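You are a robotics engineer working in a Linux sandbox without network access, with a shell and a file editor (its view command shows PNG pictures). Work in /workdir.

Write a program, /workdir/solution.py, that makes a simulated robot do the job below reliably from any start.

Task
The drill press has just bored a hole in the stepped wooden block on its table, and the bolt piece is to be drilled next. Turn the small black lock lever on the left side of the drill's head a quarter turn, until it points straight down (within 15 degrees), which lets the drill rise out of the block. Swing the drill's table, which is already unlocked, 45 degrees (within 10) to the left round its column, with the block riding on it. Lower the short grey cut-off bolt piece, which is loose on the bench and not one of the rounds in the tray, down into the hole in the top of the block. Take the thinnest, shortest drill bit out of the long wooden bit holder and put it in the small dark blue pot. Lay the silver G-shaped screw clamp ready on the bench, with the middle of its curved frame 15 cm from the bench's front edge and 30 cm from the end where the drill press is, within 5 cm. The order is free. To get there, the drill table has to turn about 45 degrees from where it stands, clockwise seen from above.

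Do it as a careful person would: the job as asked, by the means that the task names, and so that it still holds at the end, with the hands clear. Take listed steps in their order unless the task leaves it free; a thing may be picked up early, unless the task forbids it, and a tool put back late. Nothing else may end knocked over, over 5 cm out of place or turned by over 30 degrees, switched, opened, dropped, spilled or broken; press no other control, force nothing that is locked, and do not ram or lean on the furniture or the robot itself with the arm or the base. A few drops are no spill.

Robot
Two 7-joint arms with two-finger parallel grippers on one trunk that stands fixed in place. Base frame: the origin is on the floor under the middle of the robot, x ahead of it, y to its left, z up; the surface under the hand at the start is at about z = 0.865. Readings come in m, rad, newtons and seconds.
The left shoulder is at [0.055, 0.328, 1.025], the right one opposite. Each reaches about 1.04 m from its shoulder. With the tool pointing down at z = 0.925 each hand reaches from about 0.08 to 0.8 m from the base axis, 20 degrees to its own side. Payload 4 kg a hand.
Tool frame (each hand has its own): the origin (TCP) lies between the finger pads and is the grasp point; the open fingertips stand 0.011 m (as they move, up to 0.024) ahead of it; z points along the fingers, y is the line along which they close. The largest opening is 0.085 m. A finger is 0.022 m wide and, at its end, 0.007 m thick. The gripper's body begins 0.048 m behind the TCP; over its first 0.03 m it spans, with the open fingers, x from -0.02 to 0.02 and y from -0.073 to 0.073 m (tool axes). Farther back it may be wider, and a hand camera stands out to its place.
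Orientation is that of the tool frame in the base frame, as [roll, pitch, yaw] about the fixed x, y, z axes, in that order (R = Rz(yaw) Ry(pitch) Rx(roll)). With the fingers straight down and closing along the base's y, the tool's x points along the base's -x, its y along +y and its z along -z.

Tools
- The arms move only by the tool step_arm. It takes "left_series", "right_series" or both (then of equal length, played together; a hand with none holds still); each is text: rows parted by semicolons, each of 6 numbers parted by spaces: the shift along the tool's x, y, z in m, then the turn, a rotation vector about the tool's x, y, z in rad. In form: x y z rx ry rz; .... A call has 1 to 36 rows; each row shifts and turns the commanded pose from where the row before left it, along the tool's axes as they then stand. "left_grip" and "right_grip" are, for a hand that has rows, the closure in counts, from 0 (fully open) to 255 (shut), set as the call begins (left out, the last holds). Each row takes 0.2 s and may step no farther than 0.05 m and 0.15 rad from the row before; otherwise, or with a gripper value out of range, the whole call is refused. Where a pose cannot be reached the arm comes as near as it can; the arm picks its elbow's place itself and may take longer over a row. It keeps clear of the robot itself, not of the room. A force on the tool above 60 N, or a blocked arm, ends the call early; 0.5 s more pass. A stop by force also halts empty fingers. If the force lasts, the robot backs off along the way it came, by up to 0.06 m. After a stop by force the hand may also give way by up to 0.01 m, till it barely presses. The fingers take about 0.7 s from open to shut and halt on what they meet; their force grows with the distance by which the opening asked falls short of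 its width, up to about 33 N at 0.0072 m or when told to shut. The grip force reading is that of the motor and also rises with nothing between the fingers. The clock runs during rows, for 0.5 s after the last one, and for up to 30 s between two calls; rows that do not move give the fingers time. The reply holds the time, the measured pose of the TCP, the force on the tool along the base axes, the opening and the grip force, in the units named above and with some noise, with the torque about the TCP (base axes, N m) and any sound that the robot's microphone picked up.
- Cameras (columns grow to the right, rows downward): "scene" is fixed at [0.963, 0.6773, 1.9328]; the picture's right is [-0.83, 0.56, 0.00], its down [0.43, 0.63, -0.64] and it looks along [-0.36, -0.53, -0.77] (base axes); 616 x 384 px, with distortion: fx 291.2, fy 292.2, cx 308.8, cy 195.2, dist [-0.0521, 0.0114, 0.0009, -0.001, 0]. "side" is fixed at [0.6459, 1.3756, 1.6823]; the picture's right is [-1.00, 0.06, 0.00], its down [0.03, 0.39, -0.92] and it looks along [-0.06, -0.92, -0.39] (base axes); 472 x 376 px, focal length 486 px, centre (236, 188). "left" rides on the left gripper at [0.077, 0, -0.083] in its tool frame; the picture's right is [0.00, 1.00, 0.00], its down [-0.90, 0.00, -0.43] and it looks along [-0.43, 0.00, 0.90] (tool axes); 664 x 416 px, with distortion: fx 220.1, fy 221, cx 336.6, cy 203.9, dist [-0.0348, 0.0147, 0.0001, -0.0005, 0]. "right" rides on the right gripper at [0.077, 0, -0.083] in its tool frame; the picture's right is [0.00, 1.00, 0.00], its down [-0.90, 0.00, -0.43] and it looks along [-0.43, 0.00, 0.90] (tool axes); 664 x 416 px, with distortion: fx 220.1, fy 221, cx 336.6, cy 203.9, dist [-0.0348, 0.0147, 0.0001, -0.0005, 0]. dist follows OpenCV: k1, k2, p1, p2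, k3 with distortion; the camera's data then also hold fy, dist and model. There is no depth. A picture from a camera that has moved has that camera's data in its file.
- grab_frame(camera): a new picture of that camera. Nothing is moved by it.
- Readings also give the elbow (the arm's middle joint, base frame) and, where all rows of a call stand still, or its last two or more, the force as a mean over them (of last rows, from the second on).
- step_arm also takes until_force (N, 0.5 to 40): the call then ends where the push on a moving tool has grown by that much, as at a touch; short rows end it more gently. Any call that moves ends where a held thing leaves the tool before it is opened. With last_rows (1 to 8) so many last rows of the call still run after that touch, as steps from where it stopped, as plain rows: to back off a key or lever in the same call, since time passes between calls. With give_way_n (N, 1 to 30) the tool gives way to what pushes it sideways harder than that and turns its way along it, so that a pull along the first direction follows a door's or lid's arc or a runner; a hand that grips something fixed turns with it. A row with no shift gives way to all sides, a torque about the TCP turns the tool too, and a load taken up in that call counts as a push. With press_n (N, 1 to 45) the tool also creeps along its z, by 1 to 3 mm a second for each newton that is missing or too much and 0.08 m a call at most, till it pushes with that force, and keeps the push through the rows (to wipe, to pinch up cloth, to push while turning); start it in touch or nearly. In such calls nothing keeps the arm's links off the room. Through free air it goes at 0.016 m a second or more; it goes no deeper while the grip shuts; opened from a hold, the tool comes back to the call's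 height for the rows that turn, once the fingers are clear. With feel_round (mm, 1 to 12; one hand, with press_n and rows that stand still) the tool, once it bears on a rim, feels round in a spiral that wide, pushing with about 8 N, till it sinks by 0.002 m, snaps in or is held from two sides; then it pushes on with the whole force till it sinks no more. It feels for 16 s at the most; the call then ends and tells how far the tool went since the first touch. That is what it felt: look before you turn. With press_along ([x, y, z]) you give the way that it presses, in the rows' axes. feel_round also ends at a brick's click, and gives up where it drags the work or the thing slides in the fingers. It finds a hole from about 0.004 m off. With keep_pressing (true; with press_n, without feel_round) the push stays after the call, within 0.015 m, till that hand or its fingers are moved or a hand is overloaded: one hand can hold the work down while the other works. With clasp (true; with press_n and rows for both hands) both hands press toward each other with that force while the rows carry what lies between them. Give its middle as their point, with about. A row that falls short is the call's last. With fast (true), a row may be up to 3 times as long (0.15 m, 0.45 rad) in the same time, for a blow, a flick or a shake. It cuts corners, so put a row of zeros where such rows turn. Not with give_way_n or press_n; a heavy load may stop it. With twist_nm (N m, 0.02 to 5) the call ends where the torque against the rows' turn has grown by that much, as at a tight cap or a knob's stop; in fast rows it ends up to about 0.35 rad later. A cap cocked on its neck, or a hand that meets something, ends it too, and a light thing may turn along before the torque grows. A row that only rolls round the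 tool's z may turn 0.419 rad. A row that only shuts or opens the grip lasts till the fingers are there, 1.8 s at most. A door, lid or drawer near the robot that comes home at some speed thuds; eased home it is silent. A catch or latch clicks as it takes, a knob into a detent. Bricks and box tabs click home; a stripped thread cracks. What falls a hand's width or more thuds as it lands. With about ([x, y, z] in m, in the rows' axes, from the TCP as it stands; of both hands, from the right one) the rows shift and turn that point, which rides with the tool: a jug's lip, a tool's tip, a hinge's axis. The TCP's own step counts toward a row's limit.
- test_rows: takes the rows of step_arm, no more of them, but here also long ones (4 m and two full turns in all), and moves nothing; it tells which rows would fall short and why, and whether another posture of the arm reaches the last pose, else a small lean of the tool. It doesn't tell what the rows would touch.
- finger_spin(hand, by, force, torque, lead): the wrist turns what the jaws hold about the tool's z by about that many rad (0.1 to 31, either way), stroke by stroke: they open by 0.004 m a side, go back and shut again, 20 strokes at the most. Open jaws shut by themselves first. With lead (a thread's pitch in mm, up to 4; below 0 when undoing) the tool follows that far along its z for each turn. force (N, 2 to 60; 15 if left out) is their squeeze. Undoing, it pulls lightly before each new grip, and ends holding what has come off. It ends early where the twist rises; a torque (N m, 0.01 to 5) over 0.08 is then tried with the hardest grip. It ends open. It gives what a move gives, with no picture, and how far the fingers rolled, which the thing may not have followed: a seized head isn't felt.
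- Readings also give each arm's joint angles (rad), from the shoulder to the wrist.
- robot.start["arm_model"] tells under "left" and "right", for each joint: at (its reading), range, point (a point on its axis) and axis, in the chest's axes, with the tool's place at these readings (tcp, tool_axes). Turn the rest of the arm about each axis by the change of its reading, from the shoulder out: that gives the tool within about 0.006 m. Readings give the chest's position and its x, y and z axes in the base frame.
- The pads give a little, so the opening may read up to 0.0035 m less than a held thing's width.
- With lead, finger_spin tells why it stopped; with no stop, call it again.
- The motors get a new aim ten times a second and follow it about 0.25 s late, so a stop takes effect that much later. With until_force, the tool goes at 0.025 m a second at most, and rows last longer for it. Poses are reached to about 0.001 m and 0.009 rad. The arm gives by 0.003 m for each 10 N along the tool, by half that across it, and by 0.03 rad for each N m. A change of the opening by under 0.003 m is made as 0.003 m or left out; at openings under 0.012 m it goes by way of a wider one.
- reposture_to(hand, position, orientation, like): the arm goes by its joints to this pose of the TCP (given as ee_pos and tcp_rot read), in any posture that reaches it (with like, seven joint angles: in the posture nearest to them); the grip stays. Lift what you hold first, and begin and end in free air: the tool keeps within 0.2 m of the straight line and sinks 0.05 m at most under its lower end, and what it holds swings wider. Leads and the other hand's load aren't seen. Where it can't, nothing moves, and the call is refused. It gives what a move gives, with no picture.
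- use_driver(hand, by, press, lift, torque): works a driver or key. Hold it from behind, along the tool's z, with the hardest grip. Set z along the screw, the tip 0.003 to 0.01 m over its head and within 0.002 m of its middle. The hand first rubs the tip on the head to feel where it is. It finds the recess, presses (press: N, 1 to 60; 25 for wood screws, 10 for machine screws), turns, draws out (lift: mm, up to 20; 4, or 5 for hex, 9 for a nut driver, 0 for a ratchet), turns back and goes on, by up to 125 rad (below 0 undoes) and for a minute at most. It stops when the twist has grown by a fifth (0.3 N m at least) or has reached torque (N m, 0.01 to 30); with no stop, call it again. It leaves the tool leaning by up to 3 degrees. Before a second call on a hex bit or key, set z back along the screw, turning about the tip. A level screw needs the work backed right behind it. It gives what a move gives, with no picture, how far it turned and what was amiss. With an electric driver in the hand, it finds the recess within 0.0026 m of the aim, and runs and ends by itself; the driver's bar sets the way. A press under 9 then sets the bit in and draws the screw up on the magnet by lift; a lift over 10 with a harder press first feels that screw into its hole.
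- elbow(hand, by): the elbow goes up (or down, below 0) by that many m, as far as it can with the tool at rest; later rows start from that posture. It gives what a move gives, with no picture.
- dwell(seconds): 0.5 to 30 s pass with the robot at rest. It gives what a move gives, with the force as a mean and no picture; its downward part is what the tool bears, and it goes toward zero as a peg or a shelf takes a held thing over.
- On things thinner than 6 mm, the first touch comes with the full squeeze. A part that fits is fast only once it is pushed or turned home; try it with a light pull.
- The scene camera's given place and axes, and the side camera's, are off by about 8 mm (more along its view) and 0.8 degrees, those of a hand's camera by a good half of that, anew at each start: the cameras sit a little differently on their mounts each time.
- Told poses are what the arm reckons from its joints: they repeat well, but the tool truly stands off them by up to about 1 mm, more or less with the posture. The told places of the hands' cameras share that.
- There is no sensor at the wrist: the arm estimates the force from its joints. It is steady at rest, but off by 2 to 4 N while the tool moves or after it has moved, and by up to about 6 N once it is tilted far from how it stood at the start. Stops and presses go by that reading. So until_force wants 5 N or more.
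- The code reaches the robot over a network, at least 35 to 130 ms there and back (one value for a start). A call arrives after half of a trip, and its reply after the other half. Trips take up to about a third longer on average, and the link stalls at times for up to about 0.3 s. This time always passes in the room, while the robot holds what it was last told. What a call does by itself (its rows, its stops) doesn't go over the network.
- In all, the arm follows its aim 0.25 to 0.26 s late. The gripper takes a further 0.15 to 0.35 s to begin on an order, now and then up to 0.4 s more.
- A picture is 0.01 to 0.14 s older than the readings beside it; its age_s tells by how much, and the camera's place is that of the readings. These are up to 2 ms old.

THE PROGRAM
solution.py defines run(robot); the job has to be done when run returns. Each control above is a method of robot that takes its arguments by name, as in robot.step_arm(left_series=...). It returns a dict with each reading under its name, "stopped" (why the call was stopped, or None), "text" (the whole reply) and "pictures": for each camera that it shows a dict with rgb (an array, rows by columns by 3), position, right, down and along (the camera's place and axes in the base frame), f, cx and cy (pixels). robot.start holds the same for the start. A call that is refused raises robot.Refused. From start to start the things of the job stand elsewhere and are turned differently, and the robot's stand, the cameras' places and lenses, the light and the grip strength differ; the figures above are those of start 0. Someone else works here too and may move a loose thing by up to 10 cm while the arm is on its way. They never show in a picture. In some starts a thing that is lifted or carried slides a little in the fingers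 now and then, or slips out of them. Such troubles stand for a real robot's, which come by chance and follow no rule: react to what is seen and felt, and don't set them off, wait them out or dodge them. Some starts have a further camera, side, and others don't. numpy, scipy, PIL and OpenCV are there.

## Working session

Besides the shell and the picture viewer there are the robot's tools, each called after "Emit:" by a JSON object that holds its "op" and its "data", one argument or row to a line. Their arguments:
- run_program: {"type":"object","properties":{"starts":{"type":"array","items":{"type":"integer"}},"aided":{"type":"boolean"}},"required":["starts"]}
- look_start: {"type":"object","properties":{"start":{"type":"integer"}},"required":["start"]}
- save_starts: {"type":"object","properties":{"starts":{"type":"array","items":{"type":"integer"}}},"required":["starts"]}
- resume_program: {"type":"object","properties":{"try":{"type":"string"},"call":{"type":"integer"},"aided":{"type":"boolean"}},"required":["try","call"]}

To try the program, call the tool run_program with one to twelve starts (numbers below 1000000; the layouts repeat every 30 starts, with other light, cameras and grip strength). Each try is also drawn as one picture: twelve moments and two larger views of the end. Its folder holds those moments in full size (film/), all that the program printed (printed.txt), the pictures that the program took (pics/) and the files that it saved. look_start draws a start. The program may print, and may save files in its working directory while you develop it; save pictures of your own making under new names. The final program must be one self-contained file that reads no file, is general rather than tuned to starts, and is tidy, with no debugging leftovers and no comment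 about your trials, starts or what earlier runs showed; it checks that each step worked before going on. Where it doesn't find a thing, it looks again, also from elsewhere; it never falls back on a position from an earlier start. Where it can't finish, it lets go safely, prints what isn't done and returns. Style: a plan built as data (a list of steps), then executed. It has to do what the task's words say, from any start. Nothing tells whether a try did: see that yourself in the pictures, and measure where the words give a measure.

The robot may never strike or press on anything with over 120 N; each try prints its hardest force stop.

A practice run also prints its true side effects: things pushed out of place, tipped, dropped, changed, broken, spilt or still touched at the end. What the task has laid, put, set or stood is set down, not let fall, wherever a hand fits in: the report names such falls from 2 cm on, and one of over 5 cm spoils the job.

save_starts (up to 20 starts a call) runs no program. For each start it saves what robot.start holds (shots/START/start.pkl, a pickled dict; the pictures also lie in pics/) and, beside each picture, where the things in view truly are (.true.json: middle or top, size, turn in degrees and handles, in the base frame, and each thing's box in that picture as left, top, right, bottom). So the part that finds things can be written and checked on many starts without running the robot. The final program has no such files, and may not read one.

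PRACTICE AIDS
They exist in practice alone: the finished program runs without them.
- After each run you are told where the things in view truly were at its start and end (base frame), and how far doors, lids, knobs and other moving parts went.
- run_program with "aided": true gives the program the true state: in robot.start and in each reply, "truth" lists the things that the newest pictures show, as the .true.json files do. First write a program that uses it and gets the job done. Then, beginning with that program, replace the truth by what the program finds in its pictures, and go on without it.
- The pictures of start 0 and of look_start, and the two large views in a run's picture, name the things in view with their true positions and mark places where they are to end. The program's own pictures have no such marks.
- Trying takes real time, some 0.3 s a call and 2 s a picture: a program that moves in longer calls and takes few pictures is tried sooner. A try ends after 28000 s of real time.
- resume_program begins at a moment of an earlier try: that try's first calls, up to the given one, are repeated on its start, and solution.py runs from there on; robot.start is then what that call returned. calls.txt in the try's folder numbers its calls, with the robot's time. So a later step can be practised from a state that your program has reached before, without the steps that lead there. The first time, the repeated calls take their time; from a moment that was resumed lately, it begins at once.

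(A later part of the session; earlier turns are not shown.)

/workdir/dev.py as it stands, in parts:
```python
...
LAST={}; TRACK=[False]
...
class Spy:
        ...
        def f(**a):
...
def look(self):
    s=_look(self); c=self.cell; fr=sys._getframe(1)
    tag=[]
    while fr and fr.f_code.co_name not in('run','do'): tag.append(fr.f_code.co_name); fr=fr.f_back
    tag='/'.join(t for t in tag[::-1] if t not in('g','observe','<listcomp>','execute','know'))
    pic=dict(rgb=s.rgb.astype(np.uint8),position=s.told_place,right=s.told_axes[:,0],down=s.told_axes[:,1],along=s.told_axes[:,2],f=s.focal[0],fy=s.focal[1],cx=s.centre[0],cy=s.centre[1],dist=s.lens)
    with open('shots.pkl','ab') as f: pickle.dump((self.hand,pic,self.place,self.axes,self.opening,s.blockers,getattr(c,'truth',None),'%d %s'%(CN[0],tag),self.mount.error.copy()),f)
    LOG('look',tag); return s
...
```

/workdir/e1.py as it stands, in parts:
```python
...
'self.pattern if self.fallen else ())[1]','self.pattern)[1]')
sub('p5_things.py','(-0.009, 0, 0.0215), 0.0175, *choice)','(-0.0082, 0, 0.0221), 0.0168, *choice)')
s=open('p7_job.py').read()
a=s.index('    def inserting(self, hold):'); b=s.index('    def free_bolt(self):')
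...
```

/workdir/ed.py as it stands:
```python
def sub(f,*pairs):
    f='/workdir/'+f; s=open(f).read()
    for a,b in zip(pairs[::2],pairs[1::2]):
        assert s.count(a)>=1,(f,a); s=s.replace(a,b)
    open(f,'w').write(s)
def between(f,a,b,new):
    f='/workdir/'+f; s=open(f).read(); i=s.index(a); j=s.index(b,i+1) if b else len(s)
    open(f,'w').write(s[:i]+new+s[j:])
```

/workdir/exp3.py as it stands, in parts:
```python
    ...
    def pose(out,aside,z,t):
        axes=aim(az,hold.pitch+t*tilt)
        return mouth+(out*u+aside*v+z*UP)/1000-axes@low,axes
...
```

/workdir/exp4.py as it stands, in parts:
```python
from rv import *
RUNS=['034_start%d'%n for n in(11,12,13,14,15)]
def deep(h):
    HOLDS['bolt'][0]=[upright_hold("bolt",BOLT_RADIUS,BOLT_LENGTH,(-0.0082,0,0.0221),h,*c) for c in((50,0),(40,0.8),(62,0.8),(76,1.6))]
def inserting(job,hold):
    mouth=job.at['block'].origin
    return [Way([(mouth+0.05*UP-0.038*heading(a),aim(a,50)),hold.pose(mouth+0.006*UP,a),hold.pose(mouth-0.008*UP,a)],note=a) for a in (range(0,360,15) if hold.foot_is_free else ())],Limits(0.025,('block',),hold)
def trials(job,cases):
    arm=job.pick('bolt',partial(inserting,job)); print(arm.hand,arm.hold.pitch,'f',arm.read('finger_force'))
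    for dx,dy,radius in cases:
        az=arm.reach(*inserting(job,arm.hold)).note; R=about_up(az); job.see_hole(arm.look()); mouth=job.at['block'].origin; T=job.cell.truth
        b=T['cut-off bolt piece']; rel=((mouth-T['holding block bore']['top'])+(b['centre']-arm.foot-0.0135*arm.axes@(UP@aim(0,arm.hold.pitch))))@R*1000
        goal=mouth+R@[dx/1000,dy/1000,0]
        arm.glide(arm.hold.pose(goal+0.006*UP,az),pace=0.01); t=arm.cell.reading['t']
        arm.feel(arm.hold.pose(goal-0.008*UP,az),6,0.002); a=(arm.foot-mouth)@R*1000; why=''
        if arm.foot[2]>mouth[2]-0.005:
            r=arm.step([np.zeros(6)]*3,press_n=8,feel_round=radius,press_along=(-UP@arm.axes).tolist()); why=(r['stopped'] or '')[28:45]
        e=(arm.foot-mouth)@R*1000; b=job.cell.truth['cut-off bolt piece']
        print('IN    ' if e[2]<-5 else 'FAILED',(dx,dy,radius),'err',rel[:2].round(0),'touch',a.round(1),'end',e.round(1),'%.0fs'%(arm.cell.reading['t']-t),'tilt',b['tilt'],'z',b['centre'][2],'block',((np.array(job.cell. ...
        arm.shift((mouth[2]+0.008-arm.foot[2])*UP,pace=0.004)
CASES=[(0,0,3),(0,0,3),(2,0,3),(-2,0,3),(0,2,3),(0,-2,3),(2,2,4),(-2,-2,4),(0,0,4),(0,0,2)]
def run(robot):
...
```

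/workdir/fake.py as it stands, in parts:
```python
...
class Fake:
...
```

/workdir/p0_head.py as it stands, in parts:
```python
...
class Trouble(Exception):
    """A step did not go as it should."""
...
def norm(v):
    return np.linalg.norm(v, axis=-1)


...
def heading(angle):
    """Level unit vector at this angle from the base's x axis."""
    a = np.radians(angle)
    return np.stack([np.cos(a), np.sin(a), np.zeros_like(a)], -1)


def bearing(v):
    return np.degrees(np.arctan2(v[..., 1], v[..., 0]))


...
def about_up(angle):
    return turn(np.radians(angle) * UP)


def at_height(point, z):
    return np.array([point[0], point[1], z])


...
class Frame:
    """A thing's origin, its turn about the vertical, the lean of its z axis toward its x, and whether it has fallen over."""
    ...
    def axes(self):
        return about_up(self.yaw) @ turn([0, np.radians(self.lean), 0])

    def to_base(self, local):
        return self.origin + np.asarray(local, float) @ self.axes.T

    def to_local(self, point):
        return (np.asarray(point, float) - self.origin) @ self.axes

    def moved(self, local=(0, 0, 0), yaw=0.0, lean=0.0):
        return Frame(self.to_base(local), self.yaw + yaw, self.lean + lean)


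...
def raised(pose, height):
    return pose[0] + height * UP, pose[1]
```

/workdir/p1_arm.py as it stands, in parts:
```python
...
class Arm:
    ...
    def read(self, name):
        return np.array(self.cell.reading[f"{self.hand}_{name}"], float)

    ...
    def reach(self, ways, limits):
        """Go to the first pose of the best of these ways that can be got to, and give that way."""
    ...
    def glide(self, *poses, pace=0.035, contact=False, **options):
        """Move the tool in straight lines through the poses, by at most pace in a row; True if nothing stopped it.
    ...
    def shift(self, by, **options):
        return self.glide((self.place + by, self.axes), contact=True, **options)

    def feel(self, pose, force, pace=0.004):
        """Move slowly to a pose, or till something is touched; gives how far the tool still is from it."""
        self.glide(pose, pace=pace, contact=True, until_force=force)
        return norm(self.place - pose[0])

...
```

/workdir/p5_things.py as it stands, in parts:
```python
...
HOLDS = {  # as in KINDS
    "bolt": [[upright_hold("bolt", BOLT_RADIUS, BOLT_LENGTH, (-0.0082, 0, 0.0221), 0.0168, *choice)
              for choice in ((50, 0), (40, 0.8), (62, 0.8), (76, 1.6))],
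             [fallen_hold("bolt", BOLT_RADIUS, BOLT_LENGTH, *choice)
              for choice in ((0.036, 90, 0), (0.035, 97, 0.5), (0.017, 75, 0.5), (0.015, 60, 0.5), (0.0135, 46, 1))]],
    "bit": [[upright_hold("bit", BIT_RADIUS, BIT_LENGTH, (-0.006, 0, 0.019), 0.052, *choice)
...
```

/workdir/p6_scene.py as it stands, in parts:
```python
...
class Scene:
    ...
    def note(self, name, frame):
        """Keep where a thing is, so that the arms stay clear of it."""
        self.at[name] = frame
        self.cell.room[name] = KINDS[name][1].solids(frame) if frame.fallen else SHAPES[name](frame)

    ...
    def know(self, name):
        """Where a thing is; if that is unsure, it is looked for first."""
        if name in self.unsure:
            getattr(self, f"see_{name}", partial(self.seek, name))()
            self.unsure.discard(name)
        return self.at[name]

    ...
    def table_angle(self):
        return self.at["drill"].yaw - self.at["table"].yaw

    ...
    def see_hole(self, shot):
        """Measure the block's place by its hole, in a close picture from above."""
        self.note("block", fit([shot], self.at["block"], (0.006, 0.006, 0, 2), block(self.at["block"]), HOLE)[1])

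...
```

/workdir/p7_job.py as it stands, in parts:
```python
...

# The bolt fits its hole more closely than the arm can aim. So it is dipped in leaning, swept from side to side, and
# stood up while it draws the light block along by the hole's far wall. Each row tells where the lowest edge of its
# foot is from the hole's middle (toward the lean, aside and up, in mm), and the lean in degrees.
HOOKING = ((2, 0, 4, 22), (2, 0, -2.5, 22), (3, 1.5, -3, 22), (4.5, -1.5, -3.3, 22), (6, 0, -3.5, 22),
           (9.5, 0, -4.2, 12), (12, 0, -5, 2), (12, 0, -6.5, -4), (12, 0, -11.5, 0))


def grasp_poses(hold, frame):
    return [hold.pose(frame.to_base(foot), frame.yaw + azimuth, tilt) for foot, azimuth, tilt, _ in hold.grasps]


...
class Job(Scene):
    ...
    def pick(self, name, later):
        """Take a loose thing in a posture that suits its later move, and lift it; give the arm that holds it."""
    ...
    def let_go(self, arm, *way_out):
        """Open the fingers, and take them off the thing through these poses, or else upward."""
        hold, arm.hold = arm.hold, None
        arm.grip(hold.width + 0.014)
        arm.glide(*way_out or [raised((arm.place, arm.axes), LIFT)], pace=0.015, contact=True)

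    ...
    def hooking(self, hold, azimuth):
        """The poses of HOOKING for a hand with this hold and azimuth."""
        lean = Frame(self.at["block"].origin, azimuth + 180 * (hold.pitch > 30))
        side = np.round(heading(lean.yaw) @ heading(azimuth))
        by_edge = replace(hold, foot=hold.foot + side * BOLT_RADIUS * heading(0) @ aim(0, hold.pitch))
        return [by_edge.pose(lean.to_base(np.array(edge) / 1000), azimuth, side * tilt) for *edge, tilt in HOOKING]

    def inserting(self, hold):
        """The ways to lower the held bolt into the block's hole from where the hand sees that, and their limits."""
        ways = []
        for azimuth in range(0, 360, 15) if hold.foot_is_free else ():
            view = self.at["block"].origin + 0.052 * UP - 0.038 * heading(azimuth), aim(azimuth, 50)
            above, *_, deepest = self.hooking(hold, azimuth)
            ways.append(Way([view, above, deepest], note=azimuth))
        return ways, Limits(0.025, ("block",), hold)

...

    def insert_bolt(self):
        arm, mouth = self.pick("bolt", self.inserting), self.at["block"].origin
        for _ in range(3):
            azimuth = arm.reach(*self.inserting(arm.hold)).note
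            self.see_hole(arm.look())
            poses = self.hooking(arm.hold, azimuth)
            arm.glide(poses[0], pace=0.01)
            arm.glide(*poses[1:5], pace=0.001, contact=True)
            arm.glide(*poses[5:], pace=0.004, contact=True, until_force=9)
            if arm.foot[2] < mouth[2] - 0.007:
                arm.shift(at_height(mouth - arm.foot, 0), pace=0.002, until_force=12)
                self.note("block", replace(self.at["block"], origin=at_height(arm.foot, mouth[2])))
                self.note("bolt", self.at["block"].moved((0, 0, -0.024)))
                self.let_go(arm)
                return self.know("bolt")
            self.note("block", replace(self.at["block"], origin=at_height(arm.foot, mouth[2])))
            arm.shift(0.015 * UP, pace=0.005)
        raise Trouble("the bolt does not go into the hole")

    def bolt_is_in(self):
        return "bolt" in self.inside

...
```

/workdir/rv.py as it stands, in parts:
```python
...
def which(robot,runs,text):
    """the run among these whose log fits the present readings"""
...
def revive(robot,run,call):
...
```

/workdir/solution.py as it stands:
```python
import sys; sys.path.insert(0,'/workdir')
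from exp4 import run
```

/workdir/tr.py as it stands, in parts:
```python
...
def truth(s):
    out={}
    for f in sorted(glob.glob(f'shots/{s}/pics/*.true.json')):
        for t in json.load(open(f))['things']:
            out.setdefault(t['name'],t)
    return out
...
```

Emit:
{"op": "resume_program", "data": {
  "try": "034_start14",
  "call": 102,
  "aided": true
}}

```text
start 14: the program crashed; ended at 210 s after 0 calls; force stops 0; side effects: none; picture: runs/036_start14/film.png
truly, at the start (base frame, m): quill lock lever middle [0.61, -0.303, 1.272], turned to 90.0 degrees (shut 0.0, open 90.0); drill table middle [0.676, -0.347, 0.978], turned to 0.0 degrees (shut 0.0, open 60.0); cut-off bolt piece middle [0.348, -0.095, 0.878], turned -74.0 degrees; holding block bore top [0.652, -0.361, 1.009], turned -90.0 degrees; 3 mm drill bit middle [0.91, 0.386, 0.903], turned 30.0 degrees; dip pot middle [0.814, 0.14, 0.89], turned 25.0 degrees; rusty screw clamp middle [0.544, 0.097, 0.877], turned -86.0 degrees; workbench top [0.65, 0.49, 0.865], turned -90.0 degrees; start button middle [0.589, -0.347, 1.289], slid to -0.0 (shut 0.0, open 0.004); chuck sleeve middle [0.652, -0.361, 1.155], turned to 0.0 degrees (shut -290.0, open 700.0); 9.5 mm drill bit middle [0.652, -0.361, 1.089], turned -90.0 degrees; chuck collar middle [0.652, -0.361, 1.179], turned to -0.0 degrees (shut 0.0, open 360.0); speed dial middle [0.582, -0.367, 1.319], turned to -0.0 degrees (shut 0.0, open 220.0); vice screw middle [0.57, 0.319, 0.908], turned to -0.0 degrees (shut -4200.0, open 3540.0); split holding block middle [0.652, -0.355, 1.01], turned -90.0 degrees; quill middle [0.652, -0.361, 1.256], slid to -0.0 (shut -0.036, open 0.014)
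truly, at the end (base frame, m): quill lock lever middle [0.635, -0.301, 1.247], turned to -0.0 degrees (shut 0.0, open 90.0); drill table middle [0.709, -0.273, 0.978], turned to 45.2 degrees (shut 0.0, open 60.0); holding block bore top [0.682, -0.266, 1.009], turned -135.0 degrees; dip pot middle [0.814, 0.14, 0.89], turned 25.0 degrees; rusty screw clamp middle [0.544, 0.097, 0.877], turned -86.0 degrees; workbench top [0.65, 0.49, 0.865], turned -90.0 degrees; split holding block middle [0.686, -0.262, 1.01], turned -135.0 degrees; 9.5 mm drill bit middle [0.652, -0.361, 1.125], turned -90.0 degrees; chuck sleeve middle [0.652, -0.361, 1.191], turned to 0.0 degrees (shut -290.0, open 700.0); chuck collar middle [0.652, -0.361, 1.215], turned to -0.0 degrees (shut 0.0, open 360.0); table collar middle [0.781, -0.35, 0.96], slid to -0.013 (shut 0.0, open 0.13); brass round middle [0.736, -0.101, 0.874], turned -8.0 degrees; start button middle [0.589, -0.347, 1.289], slid to -0.0 (shut 0.0, open 0.004); stock tray middle [0.71, -0.08, 0.873], turned -90.0 degrees; brass round middle [0.713, -0.072, 0.874], turned 70.0 degrees; steel round middle [0.719, -0.041, 0.874], turned -15.0 degrees
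truly, parts that move: quill lock lever turns from 0 (shut) to 90 (open) degrees: 90 at the start, -0 to 90 on the way, -0 at the end; drill table turns from 0 (shut) to 60 (open) degrees: 0 at the start, 0 to 45.2 on the way, 45.2 at the end; start button slides from 0 (shut) to 4 (open) mm: -0 at the start, -0 to -0 on the way, -0 at the end; chuck sleeve turns from -290 (shut) to 700 (open) degrees: 0 at the start, 0 to 0 on the way, 0 at the end; chuck collar turns from 0 (shut) to 360 (open) degrees: -0 at the start, -0 to -0 on the way, -0 at the end; speed dial turns from 0 (shut) to 220 (open) degrees: -0 at the start, -0 to -0 on the way, -0 at the end; vice screw turns from -4200 (shut) to 3540 (open) degrees: -0 at the start, -0 to -0 on the way, -0 at the end; quill slides from -36 (shut) to 14 (open) mm: -0 at the start, -0 to -0 on the way, -0 at the end
Traceback (most recent call last):
  File "/workdir/exp4.py", line 23, in run
    job=revive(robot,*which(robot,RUNS,'lower the bolt')); deep(0.0118); trials(job,CASES)
  File "/workdir/rv.py", line 18, in revive
    B=job.at['bench']=Frame(np.array([0.2,-0.38,0.865])+shift_of(n)); job.cell.room.update(bench_room(B))
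                                                        ~~~~~~~~^^^
  File "/workdir/dv.py", line 74, in shift_of
    import tr; return at_height(np.array(tr.truth(n%30)['drill table']['centre'])-tr.truth(0)['drill table']['centre'],0)+np.array(tr.truth(0)['workbench']['top'])-[0.65,0.54,0.865]
                                         ~~~~~~~~~~~~~~^^^^^^^^^^^^^^^
KeyError: 'drill table'
```

```bash
cd /workdir && cat tr.py | head -20; sed -i "s#f'shots/#f'/workdir/shots/#g; s#'shots/#'/workdir/shots/#g" tr.py; cd /tmp && python3 -c "
import sys; sys.path.insert(0,'/workdir')
from rv import *
import fake
r=fake.Fake(14); j=revive(r,'034_start14',102); print(j.at.keys(), j.at['block'], j.table_angle(), len(j.surveys))"
```

```text
import json,glob,pickle,numpy as np
def truth(s):
    out={}
    for f in sorted(glob.glob(f'shots/{s}/pics/*.true.json')):
        for t in json.load(open(f))['things']:
            out.setdefault(t['name'],t)
    return out
def start(s): return pickle.load(open(f'shots/{s}/start.pkl','rb'))
dict_keys(['bench', 'drill', 'table', 'head', 'block', 'holder', 'clamp', 'pot', 'bolt', 'bit']) Frame(origin=array([ 0.6811, -0.2654,  1.033 ]), yaw=-45.6, lean=0.0, fallen=False) 45.0 9
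```

Emit:
{"op": "resume_program", "data": {
  "try": "034_start14",
  "call": 102,
  "aided": true
}}

```text
start 14: the program ran to its end; ended at 437 s after 90 calls; force stops 0; side effects: bolt piece is still touched; picture: runs/037_start14/film.png
truly, at the start (base frame, m): quill lock lever middle [0.61, -0.303, 1.272], turned to 90.0 degrees (shut 0.0, open 90.0); drill table middle [0.676, -0.347, 0.978], turned to 0.0 degrees (shut 0.0, open 60.0); cut-off bolt piece middle [0.348, -0.095, 0.878], turned -74.0 degrees; holding block bore top [0.652, -0.361, 1.009], turned -90.0 degrees; 3 mm drill bit middle [0.91, 0.386, 0.903], turned 30.0 degrees; dip pot middle [0.814, 0.14, 0.89], turned 25.0 degrees; rusty screw clamp middle [0.544, 0.097, 0.877], turned -86.0 degrees; workbench top [0.65, 0.49, 0.865], turned -90.0 degrees; start button middle [0.589, -0.347, 1.289], slid to -0.0 (shut 0.0, open 0.004); chuck sleeve middle [0.652, -0.361, 1.155], turned to 0.0 degrees (shut -290.0, open 700.0); 9.5 mm drill bit middle [0.652, -0.361, 1.089], turned -90.0 degrees; chuck collar middle [0.652, -0.361, 1.179], turned to -0.0 degrees (shut 0.0, open 360.0); speed dial middle [0.582, -0.367, 1.319], turned to -0.0 degrees (shut 0.0, open 220.0); vice screw middle [0.57, 0.319, 0.908], turned to -0.0 degrees (shut -4200.0, open 3540.0); split holding block middle [0.652, -0.355, 1.01], turned -90.0 degrees; quill middle [0.652, -0.361, 1.256], slid to -0.0 (shut -0.036, open 0.014)
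truly, at the end (base frame, m): quill lock lever middle [0.635, -0.301, 1.247], turned to -0.0 degrees (shut 0.0, open 90.0); drill table middle [0.71, -0.272, 0.978], turned to 46.0 degrees (shut 0.0, open 60.0); cut-off bolt piece middle [0.679, -0.262, 1.056], turned -40.0 degrees; holding block bore top [0.679, -0.262, 1.009], turned -141.0 degrees; dip pot middle [0.814, 0.14, 0.89], turned 25.0 degrees; rusty screw clamp middle [0.544, 0.097, 0.877], turned -86.0 degrees; workbench top [0.65, 0.49, 0.865], turned -90.0 degrees; split holding block middle [0.683, -0.259, 1.01], turned -141.0 degrees; 9.5 mm drill bit middle [0.652, -0.361, 1.125], turned -90.0 degrees; chuck sleeve middle [0.652, -0.361, 1.191], turned to 0.0 degrees (shut -290.0, open 700.0); chuck collar middle [0.652, -0.361, 1.215], turned to -0.0 degrees (shut 0.0, open 360.0); table collar middle [0.781, -0.35, 0.96], slid to -0.013 (shut 0.0, open 0.13); aluminium round middle [0.683, -0.127, 0.874], turned 12.0 degrees; table lock lever middle [0.805, -0.42, 0.962], turned to 0.8 degrees (shut 0.0, open 90.0); start button middle [0.589, -0.347, 1.289], slid to -0.0 (shut 0.0, open 0.004); stock tray middle [0.71, -0.08, 0.873], turned -90.0 degrees
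truly, parts that move: quill lock lever turns from 0 (shut) to 90 (open) degrees: 90 at the start, -0 to 90 on the way, -0 at the end; drill table turns from 0 (shut) to 60 (open) degrees: 0 at the start, 0 to 46 on the way, 46 at the end; start button slides from 0 (shut) to 4 (open) mm: -0 at the start, -0 to -0 on the way, -0 at the end; chuck sleeve turns from -290 (shut) to 700 (open) degrees: 0 at the start, 0 to 0 on the way, 0 at the end; chuck collar turns from 0 (shut) to 360 (open) degrees: -0 at the start, -0 to -0 on the way, -0 at the end; speed dial turns from 0 (shut) to 220 (open) degrees: -0 at the start, -0 to -0 on the way, -0 at the end; vice screw turns from -4200 (shut) to 3540 (open) degrees: -0 at the start, -0 to -0 on the way, -0 at the end; quill slides from -36 (shut) to 14 (open) mm: -0 at the start, -0 to -0 on the way, -0 at the end
left 50 f 22.6
FAILED (0, 0, 3) err [-0.  0.] touch [0.1 0.2 0.8] end [-3.1  1.1  0.6] 19s tilt 0 z 1.047 block [3. 1.] 
IN     (0, 0, 3) err [-0.  1.] touch [0.3 0.6 0.6] end [-1.8 -0.7 -8. ] 6s tilt 0 z 1.039 block [-1.  1.] : it sank and bea
IN     (2, 0, 3) err [1. 1.] touch [ 1.8 -0.2  0.2] end [ 0.3 -4.5 -8.1] 18s tilt 0 z 1.039 block [-2. -3.] : it sank and bea
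IN     (-2, 0, 3) err [ 1. -0.] touch [-1.9  0.8  0.1] end [-1.7 -3.5 -8.1] 8s tilt 1 z 1.039 block [-4. -1.] : it sank and bea
IN     (0, 2, 3) err [0. 0.] touch [-0.   2.3  0.2] end [-0.1 -0.6 -7.9] 16s tilt 0 z 1.04 block [0. 1.] : it sank and bea
IN     (0, -2, 3) err [ 1. -0.] touch [ 0.6 -1.6 -0.1] end [ 1.3  1.3 -7.8] 15s tilt 0 z 1.04 block [ 2. -1.] : it sank and bea
FAILED (2, 2, 4) err [0. 0.] touch [ 1.3  2.8 -0.1] end [ 0.8  2.4 -0.1] 20s tilt 0 z 1.047 block [0. 1.] 
FAILED (-2, -2, 4) err [ 0. -0.] touch [-1.8 -1.6 -0.3] end [-1.  -1.1 -0.3] 19s tilt 0 z 1.047 block [0. 1.] 
IN     (0, 0, 4) err [-0.  0.] touch [-0.2  0.3 -0.7] end [-2.2  2.7 -8.1] 19s tilt 0 z 1.04 block [1. 3.] : it sank and bea
IN     (0, 0, 2) err [0. 0.] touch [-0.2  0.2 -0.4] end [ 0.6  0.2 -8.1] 5s tilt 0 z 1.04 block [0. 0.] : it sank and bea
```

```bash
cd /workdir && python3 - <<'E'
from ed import sub
sub('exp4.py','for dx,dy,radius in cases:','for dx,dy,radius,tilt in cases:',
'arm.hold.pose(goal+0.006*UP,az),pace','arm.hold.pose(goal+0.006*UP,az,tilt),pace','arm.hold.pose(goal-0.008*UP,az),6','arm.hold.pose(goal-0.008*UP,az,tilt),6',
'(dx,dy,radius),','(dx,dy,radius,tilt),',"'touch',a.round(1),'end',e.round(1),","'end',e.round(0),","'z',b['centre'][2],",'',".round(),why,",".round(),why[5:9],",
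'CASES=[(0,0,3),(0,0,3),(2,0,3),(-2,0,3),(0,2,3),(0,-2,3),(2,2,4),(-2,-2,4),(0,0,4),(0,0,2)]',
'CASES=[(x,y,2,t) for x,y in((0,0),(1.5,0),(-1.5,0),(0,1.5),(0,-1.5),(1.5,1.5),(-1.5,-1.5),(0,0)) for t in(0,4,-4)]')
E
```

```text
(no output)
```

Emit:
{"op": "resume_program", "data": {
  "try": "034_start14",
  "call": 102,
  "aided": true
}}

```text
start 14: the program ran to its end; ended at 754 s after 205 calls; force stops 0; side effects: bolt piece is still touched; picture: runs/038_start14/film.png
truly, at the start (base frame, m): quill lock lever middle [0.61, -0.303, 1.272], turned to 90.0 degrees (shut 0.0, open 90.0); drill table middle [0.676, -0.347, 0.978], turned to 0.0 degrees (shut 0.0, open 60.0); cut-off bolt piece middle [0.348, -0.095, 0.878], turned -74.0 degrees; holding block bore top [0.652, -0.361, 1.009], turned -90.0 degrees; 3 mm drill bit middle [0.91, 0.386, 0.903], turned 30.0 degrees; dip pot middle [0.814, 0.14, 0.89], turned 25.0 degrees; rusty screw clamp middle [0.544, 0.097, 0.877], turned -86.0 degrees; workbench top [0.65, 0.49, 0.865], turned -90.0 degrees; start button middle [0.589, -0.347, 1.289], slid to -0.0 (shut 0.0, open 0.004); chuck sleeve middle [0.652, -0.361, 1.155], turned to 0.0 degrees (shut -290.0, open 700.0); 9.5 mm drill bit middle [0.652, -0.361, 1.089], turned -90.0 degrees; chuck collar middle [0.652, -0.361, 1.179], turned to -0.0 degrees (shut 0.0, open 360.0); speed dial middle [0.582, -0.367, 1.319], turned to -0.0 degrees (shut 0.0, open 220.0); vice screw middle [0.57, 0.319, 0.908], turned to -0.0 degrees (shut -4200.0, open 3540.0); split holding block middle [0.652, -0.355, 1.01], turned -90.0 degrees; quill middle [0.652, -0.361, 1.256], slid to -0.0 (shut -0.036, open 0.014)
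truly, at the end (base frame, m): quill lock lever middle [0.635, -0.301, 1.247], turned to -0.0 degrees (shut 0.0, open 90.0); drill table middle [0.709, -0.273, 0.978], turned to 45.3 degrees (shut 0.0, open 60.0); cut-off bolt piece middle [0.65, -0.253, 1.05], turned -49.0 degrees; holding block bore top [0.643, -0.258, 1.009], turned -143.0 degrees; dip pot middle [0.814, 0.14, 0.89], turned 25.0 degrees; rusty screw clamp middle [0.544, 0.097, 0.877], turned -86.0 degrees; workbench top [0.65, 0.49, 0.865], turned -90.0 degrees; split holding block middle [0.647, -0.255, 1.01], turned -143.0 degrees; 9.5 mm drill bit middle [0.652, -0.361, 1.125], turned -90.0 degrees; chuck sleeve middle [0.652, -0.361, 1.191], turned to 0.0 degrees (shut -290.0, open 700.0); chuck collar middle [0.652, -0.361, 1.215], turned to -0.0 degrees (shut 0.0, open 360.0); table collar middle [0.781, -0.35, 0.96], slid to -0.013 (shut 0.0, open 0.13); aluminium round middle [0.683, -0.127, 0.874], turned 12.0 degrees; start button middle [0.589, -0.347, 1.289], slid to -0.0 (shut 0.0, open 0.004); table lock lever middle [0.806, -0.42, 0.961], turned to 2.0 degrees (shut 0.0, open 90.0); stock tray middle [0.71, -0.08, 0.873], turned -90.0 degrees
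truly, parts that move: quill lock lever turns from 0 (shut) to 90 (open) degrees: 90 at the start, -0 to 90 on the way, -0 at the end; drill table turns from 0 (shut) to 60 (open) degrees: 0 at the start, 0 to 47.7 on the way, 45.3 at the end; start button slides from 0 (shut) to 4 (open) mm: -0 at the start, -0 to -0 on the way, -0 at the end; chuck sleeve turns from -290 (shut) to 700 (open) degrees: 0 at the start, 0 to 0 on the way, 0 at the end; chuck collar turns from 0 (shut) to 360 (open) degrees: -0 at the start, -0 to -0 on the way, -0 at the end; speed dial turns from 0 (shut) to 220 (open) degrees: -0 at the start, -0 to -0 on the way, -0 at the end; vice screw turns from -4200 (shut) to 3540 (open) degrees: -0 at the start, -0 to -0 on the way, -0 at the end; quill slides from -36 (shut) to 14 (open) mm: -0 at the start, -0 to -0 on the way, -0 at the end
left 50 f 22.4
IN     (0, 0, 2, 0) err [1. 0.] end [-2. -1. -8.] 6s tilt 1 block [-1.  1.] sank
FAILED (0, 0, 2, 4) err [-0.  1.] end [-3.  1. -0.] 19s tilt 4 block [0. 1.] 
IN     (0, 0, 2, -4) err [ 0. -0.] end [-1. -2. -6.] 10s tilt 2 block [-3.  0.] sank
IN     (1.5, 0, 2, 0) err [-1.  1.] end [ 2.  6. -8.] 19s tilt 1 block [6. 2.] 
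FAILED (1.5, 0, 2, 4) err [-0. -1.] end [ 1.  6. -1.] 7s tilt 7 block [-16.  -8.] 
IN     (1.5, 0, 2, -4) err [ 1. -0.] end [-0.  0. -8.] 6s tilt 1 block [0. 1.] sank
FAILED (-1.5, 0, 2, 0) err [-0.  0.] end [-3. -1. -2.] 19s tilt 4 block [-2.  1.] 
IN     (-1.5, 0, 2, 4) err [0. 1.] end [-2. -2. -8.] 20s tilt 6 block [-2.  1.] 
IN     (-1.5, 0, 2, -4) err [-1. -0.] end [ 1. -3. -8.] 15s tilt 0 block [-3. -1.] sank
FAILED (0, 1.5, 2, 0) err [-1.  0.] end [ 1.  2. -3.] 19s tilt 3 block [1. 0.] 
FAILED (0, 1.5, 2, 4) err [-1. -0.] end [-6.  0. -2.] 19s tilt 7 block [-2.  3.] 
IN     (0, 1.5, 2, -4) err [-0. -0.] end [ 2. -2. -8.] 8s tilt 0 block [-2. -1.] sank
IN     (0, -1.5, 2, 0) err [-1. -0.] end [ 3.  2. -8.] 18s tilt 4 block [2. 0.] sank
FAILED (0, -1.5, 2, 4) err [-1. -1.] end [-4.  2. -3.] 20s tilt 7 block [1. 3.] 
FAILED (0, -1.5, 2, -4) err [-1.  0.] end [-1. -2. -3.] 19s tilt 2 block [-6. -2.] 
IN     (1.5, 1.5, 2, 0) err [-2. -1.] end [ 1. 10. -8.] 15s tilt 2 block [9. 4.] 
FAILED (1.5, 1.5, 2, 4) err [-1. -0.] end [-1.  1. -3.] 20s tilt 5 block [0. 2.] 
IN     (1.5, 1.5, 2, -4) err [-2. -0.] end [ 2. -3. -9.] 8s tilt 2 block [-3.  0.] sank
IN     (-1.5, -1.5, 2, 0) err [-1.  0.] end [-1. -1. -8.] 12s tilt 2 block [-2.  2.] sank
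IN     (-1.5, -1.5, 2, 4) err [-2.  1.] end [ 1. -1. -7.] 19s tilt 4 block [-1.  1.] 
FAILED (-1.5, -1.5, 2, -4) err [-2. -0.] end [ 0.  1. -4.] 19s tilt 4 block [ 2. -2.] 
IN     (0, 0, 2, 0) err [-1. -0.] end [-2.  2. -8.] 10s tilt 0 block [1. 3.] 
IN     (0, 0, 2, 4) err [-1. -0.] end [ 1. -3. -8.] 20s tilt 4 block [-2. -1.] 
FAILED (0, 0, 2, -4) err [-2. -1.] end [ 0.  2. -4.] 19s tilt 2 block [-7. -4.]
```

```bash
cd /workdir && cat > exp5.py <<'E'
from exp4 import *
def table(t,d): return ((1.5,0,2,t),(1.5,0,-d,t),(2.5,2,-d,t),(4,-2,-d,t),(5,1,-d,t),(6.5,0,-d,t),(10,0,-d,0.45*t),(12,0,-d-.3,0),(12.5,0,-3.5,-2),(12.5,0,-8,0))
def hook(job,arm,goal,az,t,d):
    hold=arm.hold; R=about_up(az); log=''
    arm.glide(hold.pose(goal+0.005*UP,az),pace=0.01)
    arm.feel(hold.pose(goal-0.008*UP,az),6,0.002); z0=arm.foot[2]-goal[2]; log+='z0 %.1f '%(z0*1000)
    if z0<-0.004: return log+'direct'
    hold=replace(hold,foot=hold.foot-z0*UP@aim(0,hold.pitch))
    lean=Frame(goal,az+180*(hold.pitch>30)); side=np.round(heading(lean.yaw)@heading(az))
    by=replace(hold,foot=hold.foot+side*BOLT_RADIUS*heading(0)@aim(0,hold.pitch))
    P=[by.pose(lean.to_base(np.array(e)/1000),az,side*k) for *e,k in table(t,d)]
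    edge=lambda:lean.to_local(arm.place+arm.axes@by.foot)*1000
    arm.shift(0.004*UP,pace=0.004); arm.glide(P[0],pace=0.004); F0=arm.read('force')[2]
    arm.glide(*P[1:6],pace=0.001,contact=True); log+='hooked %s F%.0f '%(edge().round(1),arm.read('force')[2]-F0)
    arm.glide(*P[6:],pace=0.004,contact=True,until_force=9)
    if arm.foot[2]<goal[2]-0.005: arm.shift(at_height(job.at['block'].origin-arm.foot,0.001),pace=0.002)
    return log
def trials(job,cases):
    arm=job.pick('bolt',partial(inserting,job)); print(arm.hand,arm.hold.pitch,'f',arm.read('finger_force'))
    for dx,dy,*args in cases:
        az=arm.reach(*inserting(job,arm.hold)).note; R=about_up(az); job.see_hole(arm.look()); mouth=job.at['block'].origin; T=job.cell.truth
        b=T['cut-off bolt piece']; rel=((mouth-T['holding block bore']['top'])+(b['centre']-arm.foot-0.0135*arm.axes@(UP@aim(0,arm.hold.pitch))))@R*1000
        log=hook(job,arm,mouth+R@[dx/1000,dy/1000,0],az,*args)
        e=(arm.foot-mouth)@R*1000; b=job.cell.truth['cut-off bolt piece']
        print('IN    ' if e[2]<-4.5 else 'FAILED',(dx,dy,*args),'err',rel[:2].round(0),log,'z %.0f'%e[2],'tilt',b['tilt'],flush=True)
        job.note('block',replace(job.at['block'],origin=at_height(np.array(job.cell.truth['holding block bore']['top']),mouth[2])))
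        arm.shift((mouth[2]+0.008-arm.foot[2])*UP,pace=0.004)
CASES=[(x,y,*t) for x,y in((0,0),(1.5,0),(-1.5,0),(0,1.5),(0,-1.5),(1.5,1.5),(-1.5,-1.5),(0,0)) for t in((15,1.8),(20,2.2))]
def run(robot):
    job=revive(robot,*which(robot,RUNS,'lower the bolt')); deep(0.0118); trials(job,CASES)
E
sed -i 's/exp4/exp5/' solution.py
```

```text
(no output)
```

Emit:
{"op": "resume_program", "data": {
  "try": "034_start14",
  "call": 102,
  "aided": true
}}

```text
start 14: the program ran to its end; ended at 597 s after 197 calls; force stops 0; side effects: bolt piece is still touched; picture: runs/039_start14/film.png
truly, at the start (base frame, m): quill lock lever middle [0.61, -0.303, 1.272], turned to 90.0 degrees (shut 0.0, open 90.0); drill table middle [0.676, -0.347, 0.978], turned to 0.0 degrees (shut 0.0, open 60.0); cut-off bolt piece middle [0.348, -0.095, 0.878], turned -74.0 degrees; holding block bore top [0.652, -0.361, 1.009], turned -90.0 degrees; 3 mm drill bit middle [0.91, 0.386, 0.903], turned 30.0 degrees; dip pot middle [0.814, 0.14, 0.89], turned 25.0 degrees; rusty screw clamp middle [0.544, 0.097, 0.877], turned -86.0 degrees; workbench top [0.65, 0.49, 0.865], turned -90.0 degrees; start button middle [0.589, -0.347, 1.289], slid to -0.0 (shut 0.0, open 0.004); chuck sleeve middle [0.652, -0.361, 1.155], turned to 0.0 degrees (shut -290.0, open 700.0); 9.5 mm drill bit middle [0.652, -0.361, 1.089], turned -90.0 degrees; chuck collar middle [0.652, -0.361, 1.179], turned to -0.0 degrees (shut 0.0, open 360.0); speed dial middle [0.582, -0.367, 1.319], turned to -0.0 degrees (shut 0.0, open 220.0); vice screw middle [0.57, 0.319, 0.908], turned to -0.0 degrees (shut -4200.0, open 3540.0); split holding block middle [0.652, -0.355, 1.01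], turned -90.0 degrees; quill middle [0.652, -0.361, 1.256], slid to -0.0 (shut -0.036, open 0.014)
truly, at the end (base frame, m): quill lock lever middle [0.635, -0.301, 1.247], turned to -0.0 degrees (shut 0.0, open 90.0); drill table middle [0.709, -0.273, 0.978], turned to 45.1 degrees (shut 0.0, open 60.0); cut-off bolt piece middle [0.68, -0.264, 1.056], turned -45.0 degrees; holding block bore top [0.681, -0.264, 1.009], turned -144.0 degrees; dip pot middle [0.814, 0.14, 0.89], turned 25.0 degrees; rusty screw clamp middle [0.544, 0.097, 0.877], turned -86.0 degrees; workbench top [0.65, 0.49, 0.865], turned -90.0 degrees; split holding block middle [0.686, -0.261, 1.01], turned -144.0 degrees; 9.5 mm drill bit middle [0.652, -0.361, 1.125], turned -90.0 degrees; chuck sleeve middle [0.652, -0.361, 1.191], turned to 0.0 degrees (shut -290.0, open 700.0); chuck collar middle [0.652, -0.361, 1.215], turned to -0.0 degrees (shut 0.0, open 360.0); table collar middle [0.781, -0.35, 0.96], slid to -0.013 (shut 0.0, open 0.13); aluminium round middle [0.683, -0.127, 0.874], turned 12.0 degrees; table lock lever middle [0.806, -0.42, 0.961], turned to 1.5 degrees (shut 0.0, open 90.0); start button middle [0.589, -0.347, 1.289], slid to -0.0 (shut 0.0, open 0.004); stock tray middle [0.71, -0.08, 0.873], turned -90.0 degrees
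truly, parts that move: quill lock lever turns from 0 (shut) to 90 (open) degrees: 90 at the start, -0 to 90 on the way, -0 at the end; drill table turns from 0 (shut) to 60 (open) degrees: 0 at the start, 0 to 45.2 on the way, 45.1 at the end; start button slides from 0 (shut) to 4 (open) mm: -0 at the start, -0 to -0 on the way, -0 at the end; chuck sleeve turns from -290 (shut) to 700 (open) degrees: 0 at the start, 0 to 0 on the way, 0 at the end; chuck collar turns from 0 (shut) to 360 (open) degrees: -0 at the start, -0 to -0 on the way, -0 at the end; speed dial turns from 0 (shut) to 220 (open) degrees: -0 at the start, -0 to -0 on the way, -0 at the end; vice screw turns from -4200 (shut) to 3540 (open) degrees: -0 at the start, -0 to -0 on the way, -0 at the end; quill slides from -36 (shut) to 14 (open) mm: -0 at the start, -0 to -0 on the way, -0 at the end
left 50 f 23.0
IN     (0, 0, 15, 1.8) err [-0.  0.] z0 0.6 hooked [ 6.2  0.6 -1. ] F1  z -7 tilt 0
IN     (0, 0, 20, 2.2) err [-0. -0.] z0 0.6 hooked [ 5.4  0.  -1.3] F0  z -6 tilt 0
IN     (1.5, 0, 15, 1.8) err [-0.  0.] z0 0.6 hooked [ 5.8  1.  -3. ] F-0  z -6 tilt 0
IN     (1.5, 0, 20, 2.2) err [ 0. -0.] z0 0.4 hooked [ 6.2  0.4 -3. ] F0  z -6 tilt 0
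IN     (-1.5, 0, 15, 1.8) err [ 1. -0.] z0 0.4 hooked [ 6.   0.1 -2.7] F1  z -7 tilt 1
IN     (-1.5, 0, 20, 2.2) err [-0.  1.] z0 0.2 hooked [ 7.2  0.2 -1.5] F0  z -8 tilt 1
IN     (0, 1.5, 15, 1.8) err [1. 0.] z0 0.3 hooked [ 6.1  0.8 -2.6] F1  z -7 tilt 1
IN     (0, 1.5, 20, 2.2) err [-0.  0.] z0 0.4 hooked [ 6.7  0.4 -1.8] F0  z -8 tilt 1
IN     (0, -1.5, 15, 1.8) err [-0.  1.] z0 0.2 hooked [ 6.2  0.1 -2.9] F0  z -6 tilt 1
IN     (0, -1.5, 20, 2.2) err [-0. -0.] z0 0.2 hooked [ 6.2  0.5 -2.2] F2  z -7 tilt 1
IN     (1.5, 1.5, 15, 1.8) err [-1.  0.] z0 -0.1 hooked [ 5.9  1.2 -2. ] F0  z -7 tilt 1
IN     (1.5, 1.5, 20, 2.2) err [-0. -0.] z0 0.0 hooked [ 5.8  0.9 -2. ] F0  z -7 tilt 1
IN     (-1.5, -1.5, 15, 1.8) err [-1.  0.] z0 -0.2 hooked [ 5.5  0.6 -2.6] F0  z -6 tilt 1
IN     (-1.5, -1.5, 20, 2.2) err [1. 0.] z0 -0.2 hooked [ 5.3  0.5 -1.8] F0  z -8 tilt 1
IN     (0, 0, 15, 1.8) err [-0. -0.] z0 -0.3 hooked [ 5.6  0.8 -2.7] F2  z -8 tilt 1
IN     (0, 0, 20, 2.2) err [-0. -0.] z0 -7.3 direct z -7 tilt 1
```

```bash
cd /workdir && python3 - <<'E'
from ed import sub,between
between('p7_job.py','# The bolt fits its hole','\n\ndef grasp_poses','''# The bolt fits its hole more closely than the arm can aim. So it is dipped in leaning, swept from side to side, and
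# stood up while it draws the light block along by the hole's far wall. Each row tells where the lowest edge of its
# foot is from the hole's mouth (toward the lean, aside and up, in mm), and the lean in degrees. The first row lies
# on the block's top, where the height is felt.
HOOKING = ((12, 0, 0, 18), (11, 0, 2.5, 18), (1.5, 0, 2, 18), (1.5, 0, -2, 18), (2.5, 2, -2, 18), (4, -2, -2, 18),
           (5, 1, -2, 18), (6.5, 0, -2, 18), (10, 0, -2, 8), (12, 0, -2.3, 0), (12.5, 0, -3.5, -2), (12.5, 0, -8, 0))
''')
between('p7_job.py','    def insert_bolt(self):','    def bolt_is_in','''    def hook_bolt(self, arm):
        """Try to lower the held bolt into the hole; True if its foot has sunk in."""
        azimuth = arm.reach(*self.inserting(arm.hold)).note
        self.see_hole(arm.look())
        touch, *poses = self.hooking(arm.hold, azimuth)
        arm.glide(raised(touch, 0.006), pace=0.01)
        if not 0.001 < arm.feel(raised(touch, -0.006), 6, 0.002) < 0.011:
            raise Trouble("the bolt does not meet the block where it should")
        poses = [raised(pose, arm.place[2] - touch[0][2]) for pose in poses]
        arm.glide(*poses, pace=0.001, contact=True, until_force=12)
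        self.note("block", replace(self.at["block"], origin=at_height(arm.foot, self.at["block"].origin[2])))
        return norm(arm.place - poses[-1][0]) < 0.0035 and arm.place[2] - poses[-1][0][2] < 0.003

    def insert_bolt(self):
        arm, block = self.pick("bolt", self.inserting), self.at["block"]
        for _ in range(3):
            if self.hook_bolt(arm):
                arm.shift(at_height(block.origin - arm.foot, 0.001), pace=0.002, until_force=12)
                self.note("block", replace(block, origin=at_height(arm.foot, block.origin[2])))
                self.note("bolt", self.at["block"].moved((0, 0, -0.024)))
                self.let_go(arm)
                return self.know("bolt")
            arm.shift(0.015 * UP, pace=0.005)
        raise Trouble("the bolt does not go into the hole")

''')
sub('p7_job.py','''            above, *_, deepest = self.hooking(hold, azimuth)
            ways.append(Way([view, above, deepest], note=azimuth))''','''            touch, *_, deepest = self.hooking(hold, azimuth)
            ways.append(Way([view, touch, deepest], note=azimuth))''',
'''        return norm(arm.place - poses[-1][0]) < 0.0035 and arm.place[2] - poses[-1][0][2] < 0.003''','''        return arm.place[2] - poses[-1][0][2] < 0.003''')
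sub('p5_things.py','(-0.0082, 0, 0.0221), 0.0168,','(-0.0082, 0, 0.0221), 0.0118,','((0.036, 90, 0), (0.035, 97, 0.5),','((0.031, 90, 0), (0.03, 97, 0.5),')
E
cat > exp6.py <<'E'
from rv import *
RUNS=['034_start%d'%n for n in(11,12,13,14,15)]
CASES=[(0,0),(2,0),(-2,0),(0,2),(0,-2),(2,2),(-2,-2),(3,0),(-3,0),(0,3),(0,-3),(0,0)]
def run(robot):
    job=revive(robot,*which(robot,RUNS,'lower the bolt')); job.unsure.add('bolt'); job.before['bolt']=(job.at['bolt'].origin,[]) 
    arm=job.pick('bolt',job.inserting); print(arm.hand,arm.hold.pitch,'f',arm.read('finger_force')); see=job.see_hole; home=job.at['block'].origin; info={}
    for dx,dy in CASES:
        def see_hole(shot):
            see(shot); T=job.cell.truth; b=T['cut-off bolt piece']; R=about_up(bearing(np.cross(UP,arm.axes[:,1]))); f=job.at['block']
            info['err']=(((f.origin-T['holding block bore']['top'])+(b['centre']-arm.foot-0.0135*arm.axes@(UP@aim(0,arm.hold.pitch))))@R*1000)[:2].round()
            job.note('block',replace(f,origin=f.origin+R@[dx/1000,dy/1000,0]))
        job.see_hole=see_hole
        ok=job.hook_bolt(arm); b=job.cell.truth['cut-off bolt piece']
        print('IN    ' if ok else 'FAILED',(dx,dy),'err',info['err'],'true foot z %.0f'%((b['centre'][2]-0.0135-1.033)*1000),'tilt',b['tilt'],'stopped' if job.cell.reading['stopped'] else '',flush=True)
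        if ok: arm.shift(at_height(home-arm.foot,0.001),pace=0.002,until_force=12); job.note('block',replace(job.at['block'],origin=at_height(arm.foot,home[2])))
        if (dx,dy)==(0,0) and info.setdefault('n',0)==1 and ok: break
        info['n']=1; arm.shift(0.015*UP,pace=0.005)
    job.note('bolt',job.at['block'].moved((0,0,-0.024))); job.let_go(arm); job.know('bolt'); print(job.inside,LAST['bolt'])
E
sed -i 's/exp5/exp6/' solution.py; python3 fake.py 14 2>&1 | tail -3
```

```text
lower the bolt into the hole: the bolt does not meet the block where it should
lower the bolt into the hole: the bolt does not meet the block where it should
14  undone ['lower the bolt into the hole'] t 519 cpu 82 calls 281 swings 8 ['bolt(right,50)', 'bolt(right,50)', 'bolt(right,50)', 'bolt(right,50)', 'bolt(right,50)', 'bolt(right,50)', 'bolt(right,50)', 'bolt(right,50)', 'bolt(right,50)', 'bolt(right,50)', 'bolt(right,50)', 'bolt(right,50)', 'bolt(right,50)', 'bolt(right,50)', 'bolt(right,50)', 'bit(left,42)', 'clamp(left,90)'] foot 0.007 az -36 p 42 q4 1.33
```

Emit:
{"op": "resume_program", "data": {
  "try": "034_start15",
  "call": 102,
  "aided": true
}}

```text
start 15: the program crashed; ended at 226 s after 8 calls; force stops 0; side effects: none; picture: runs/040_start15/film.png
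truly, at the start (base frame, m): quill lock lever middle [0.61, -0.253, 1.272], turned to 90.0 degrees (shut 0.0, open 90.0); drill table middle [0.676, -0.297, 0.978], turned to 0.0 degrees (shut 0.0, open 60.0); cut-off bolt piece middle [0.425, 0.046, 0.878], turned -143.0 degrees; holding block bore top [0.652, -0.311, 1.009], turned -90.0 degrees; 3 mm drill bit middle [0.91, 0.436, 0.903], turned 30.0 degrees; dip pot middle [1.017, 0.059, 0.89], turned -13.0 degrees; rusty screw clamp middle [0.551, 0.211, 0.877], turned -93.0 degrees; workbench top [0.65, 0.54, 0.865], turned -90.0 degrees; start button middle [0.589, -0.297, 1.289], slid to -0.0 (shut 0.0, open 0.004); chuck sleeve middle [0.652, -0.311, 1.155], turned to 0.0 degrees (shut -290.0, open 700.0); 9.5 mm drill bit middle [0.652, -0.311, 1.089], turned -90.0 degrees; speed dial middle [0.582, -0.317, 1.319], turned to -0.0 degrees (shut 0.0, open 220.0); chuck collar middle [0.652, -0.311, 1.179], turned to -0.0 degrees (shut 0.0, open 360.0); vice screw middle [0.57, 0.369, 0.908], turned to -0.0 degrees (shut -4200.0, open 3540.0); quill middle [0.652, -0.311, 1.256], slid to -0.0 (shut -0.036, open 0.014); split holding block middle [0.652, -0.305, 1.01], turned -90.0 degrees
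truly, at the end (base frame, m): quill lock lever middle [0.635, -0.251, 1.247], turned to -0.0 degrees (shut 0.0, open 90.0); drill table middle [0.709, -0.223, 0.978], turned to 45.1 degrees (shut 0.0, open 60.0); cut-off bolt piece middle [0.425, 0.046, 0.878], turned -143.0 degrees; holding block bore top [0.682, -0.216, 1.009], turned -135.0 degrees; dip pot middle [1.017, 0.059, 0.89], turned -13.0 degrees; rusty screw clamp middle [0.551, 0.211, 0.877], turned -93.0 degrees; workbench top [0.65, 0.54, 0.865], turned -90.0 degrees; clamp screw middle [0.509, 0.106, 0.878], turned to 0.0 degrees (shut -6120.0, open 10440.0); clamp pad middle [0.513, 0.201, 0.877], slid to 0.0 (shut -0.034, open 0.058); vice screw middle [0.57, 0.369, 0.908], turned to -0.0 degrees (shut -4200.0, open 3540.0); thread tap middle [0.675, 0.255, 0.874], turned -10.0 degrees; steel round middle [0.69, 0.023, 0.874], turned 25.0 degrees; drill vice middle [0.57, 0.447, 0.893], turned -90.0 degrees; steel round middle [0.719, 0.009, 0.874], turned -15.0 degrees; vice jaw middle [0.57, 0.46, 0.897], slid to -0.0 (shut -0.035, open 0.03); brass round middle [0.713, -0.022, 0.874], turned 70.0 degrees
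truly, parts that move: quill lock lever turns from 0 (shut) to 90 (open) degrees: 90 at the start, -0 to 90 on the way, -0 at the end; drill table turns from 0 (shut) to 60 (open) degrees: 0 at the start, 0 to 45.1 on the way, 45.1 at the end; start button slides from 0 (shut) to 4 (open) mm: -0 at the start, -0 to -0 on the way, -0 at the end; chuck sleeve turns from -290 (shut) to 700 (open) degrees: 0 at the start, 0 to 0 on the way, 0 at the end; speed dial turns from 0 (shut) to 220 (open) degrees: -0 at the start, -0 to -0 on the way, -0 at the end; chuck collar turns from 0 (shut) to 360 (open) degrees: -0 at the start, -0 to -0 on the way, -0 at the end; vice screw turns from -4200 (shut) to 3540 (open) degrees: -0 at the start, -0 to -0 on the way, -0 at the end; quill slides from -36 (shut) to 14 (open) mm: -0 at the start, -36 to -0 on the way, -36 at the end
Traceback (most recent call last):
  File "/workdir/exp6.py", line 6, in run
    arm=job.pick('bolt',job.inserting); print(arm.hand,arm.hold.pitch,'f',arm.read('finger_force')); see=job.see_hole; home=job.at['block'].origin; info={}
  File "/workdir/dev.py", line 111, in pick
    arm=_pick(job,name,later)
  File "/workdir/p7_job.py", line 54, in pick
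    self.know(name)
    ~~~~~~~~~^^^^^^
  File "/workdir/p6_scene.py", line 36, in know
    getattr(self, f"see_{name}", partial(self.seek, name))()
    ~~~~~~~~~~~~~~~~~~~~~~~~~~~~~~~~~~~~~~~~~~~~~~~~~~~~~~^^
  File "/workdir/p6_scene.py", line 233, in see_bolt
    self.seek("bolt")
    ~~~~~~~~~^^^^^^^^
  File "/workdir/p6_scene.py", line 136, in seek
    surplus, frame = self.sightings(name, shots, place, reach)[0]
                     ~~~~~~~~~~~~~~^^^^^^^^^^^^^^^^^^^^^^^^^^^
  File "/workdir/dev.py", line 14, in g
    t=time.process_time(); r=f(*a,**k)
                             ~^^^^^^^^
  File "/workdir/p6_scene.py", line 110, in sightings
    return sorted(((surplus - self.doubt(name, frame), frame) for surplus, frame in found), key=lambda pair: -pair[0])
  File "/workdir/p6_scene.py", line 110, in <genexpr>
    return sorted(((surplus - self.doubt(name, frame), frame) for surplus, frame in found), key=lambda pair: -pair[0])
                              ~~~~~~~~~~^^^^^^^^^^^^^
  File "/workdir/p6_scene.py", line 99, in doubt
    return 0.5 * presence(shots, *kind.solids(frame)) if isinstance(kind, SmallRod) and norm(place - taken_from) > 0.03 else 0.0
                 ~~~~~~~~^^^^^^^^^^^^^^^^^^^^^^^^^^^^
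  File "/workdir/p4_fit.py", line 129, in presence
    return float(evidence(shots, "odd", solid.frame.to_base(lines)).reshape(3, -1).mean(1).max() + 1) / 2
                 ~~~~~~~~~~~~~~~~~~~~~~~~~~~~~~~~~~~~~~~~~~~~~~~~~~~~~~~~~~^^^^^^^
ValueError: cannot reshape array of size 1 into shape (3,newaxis)
```

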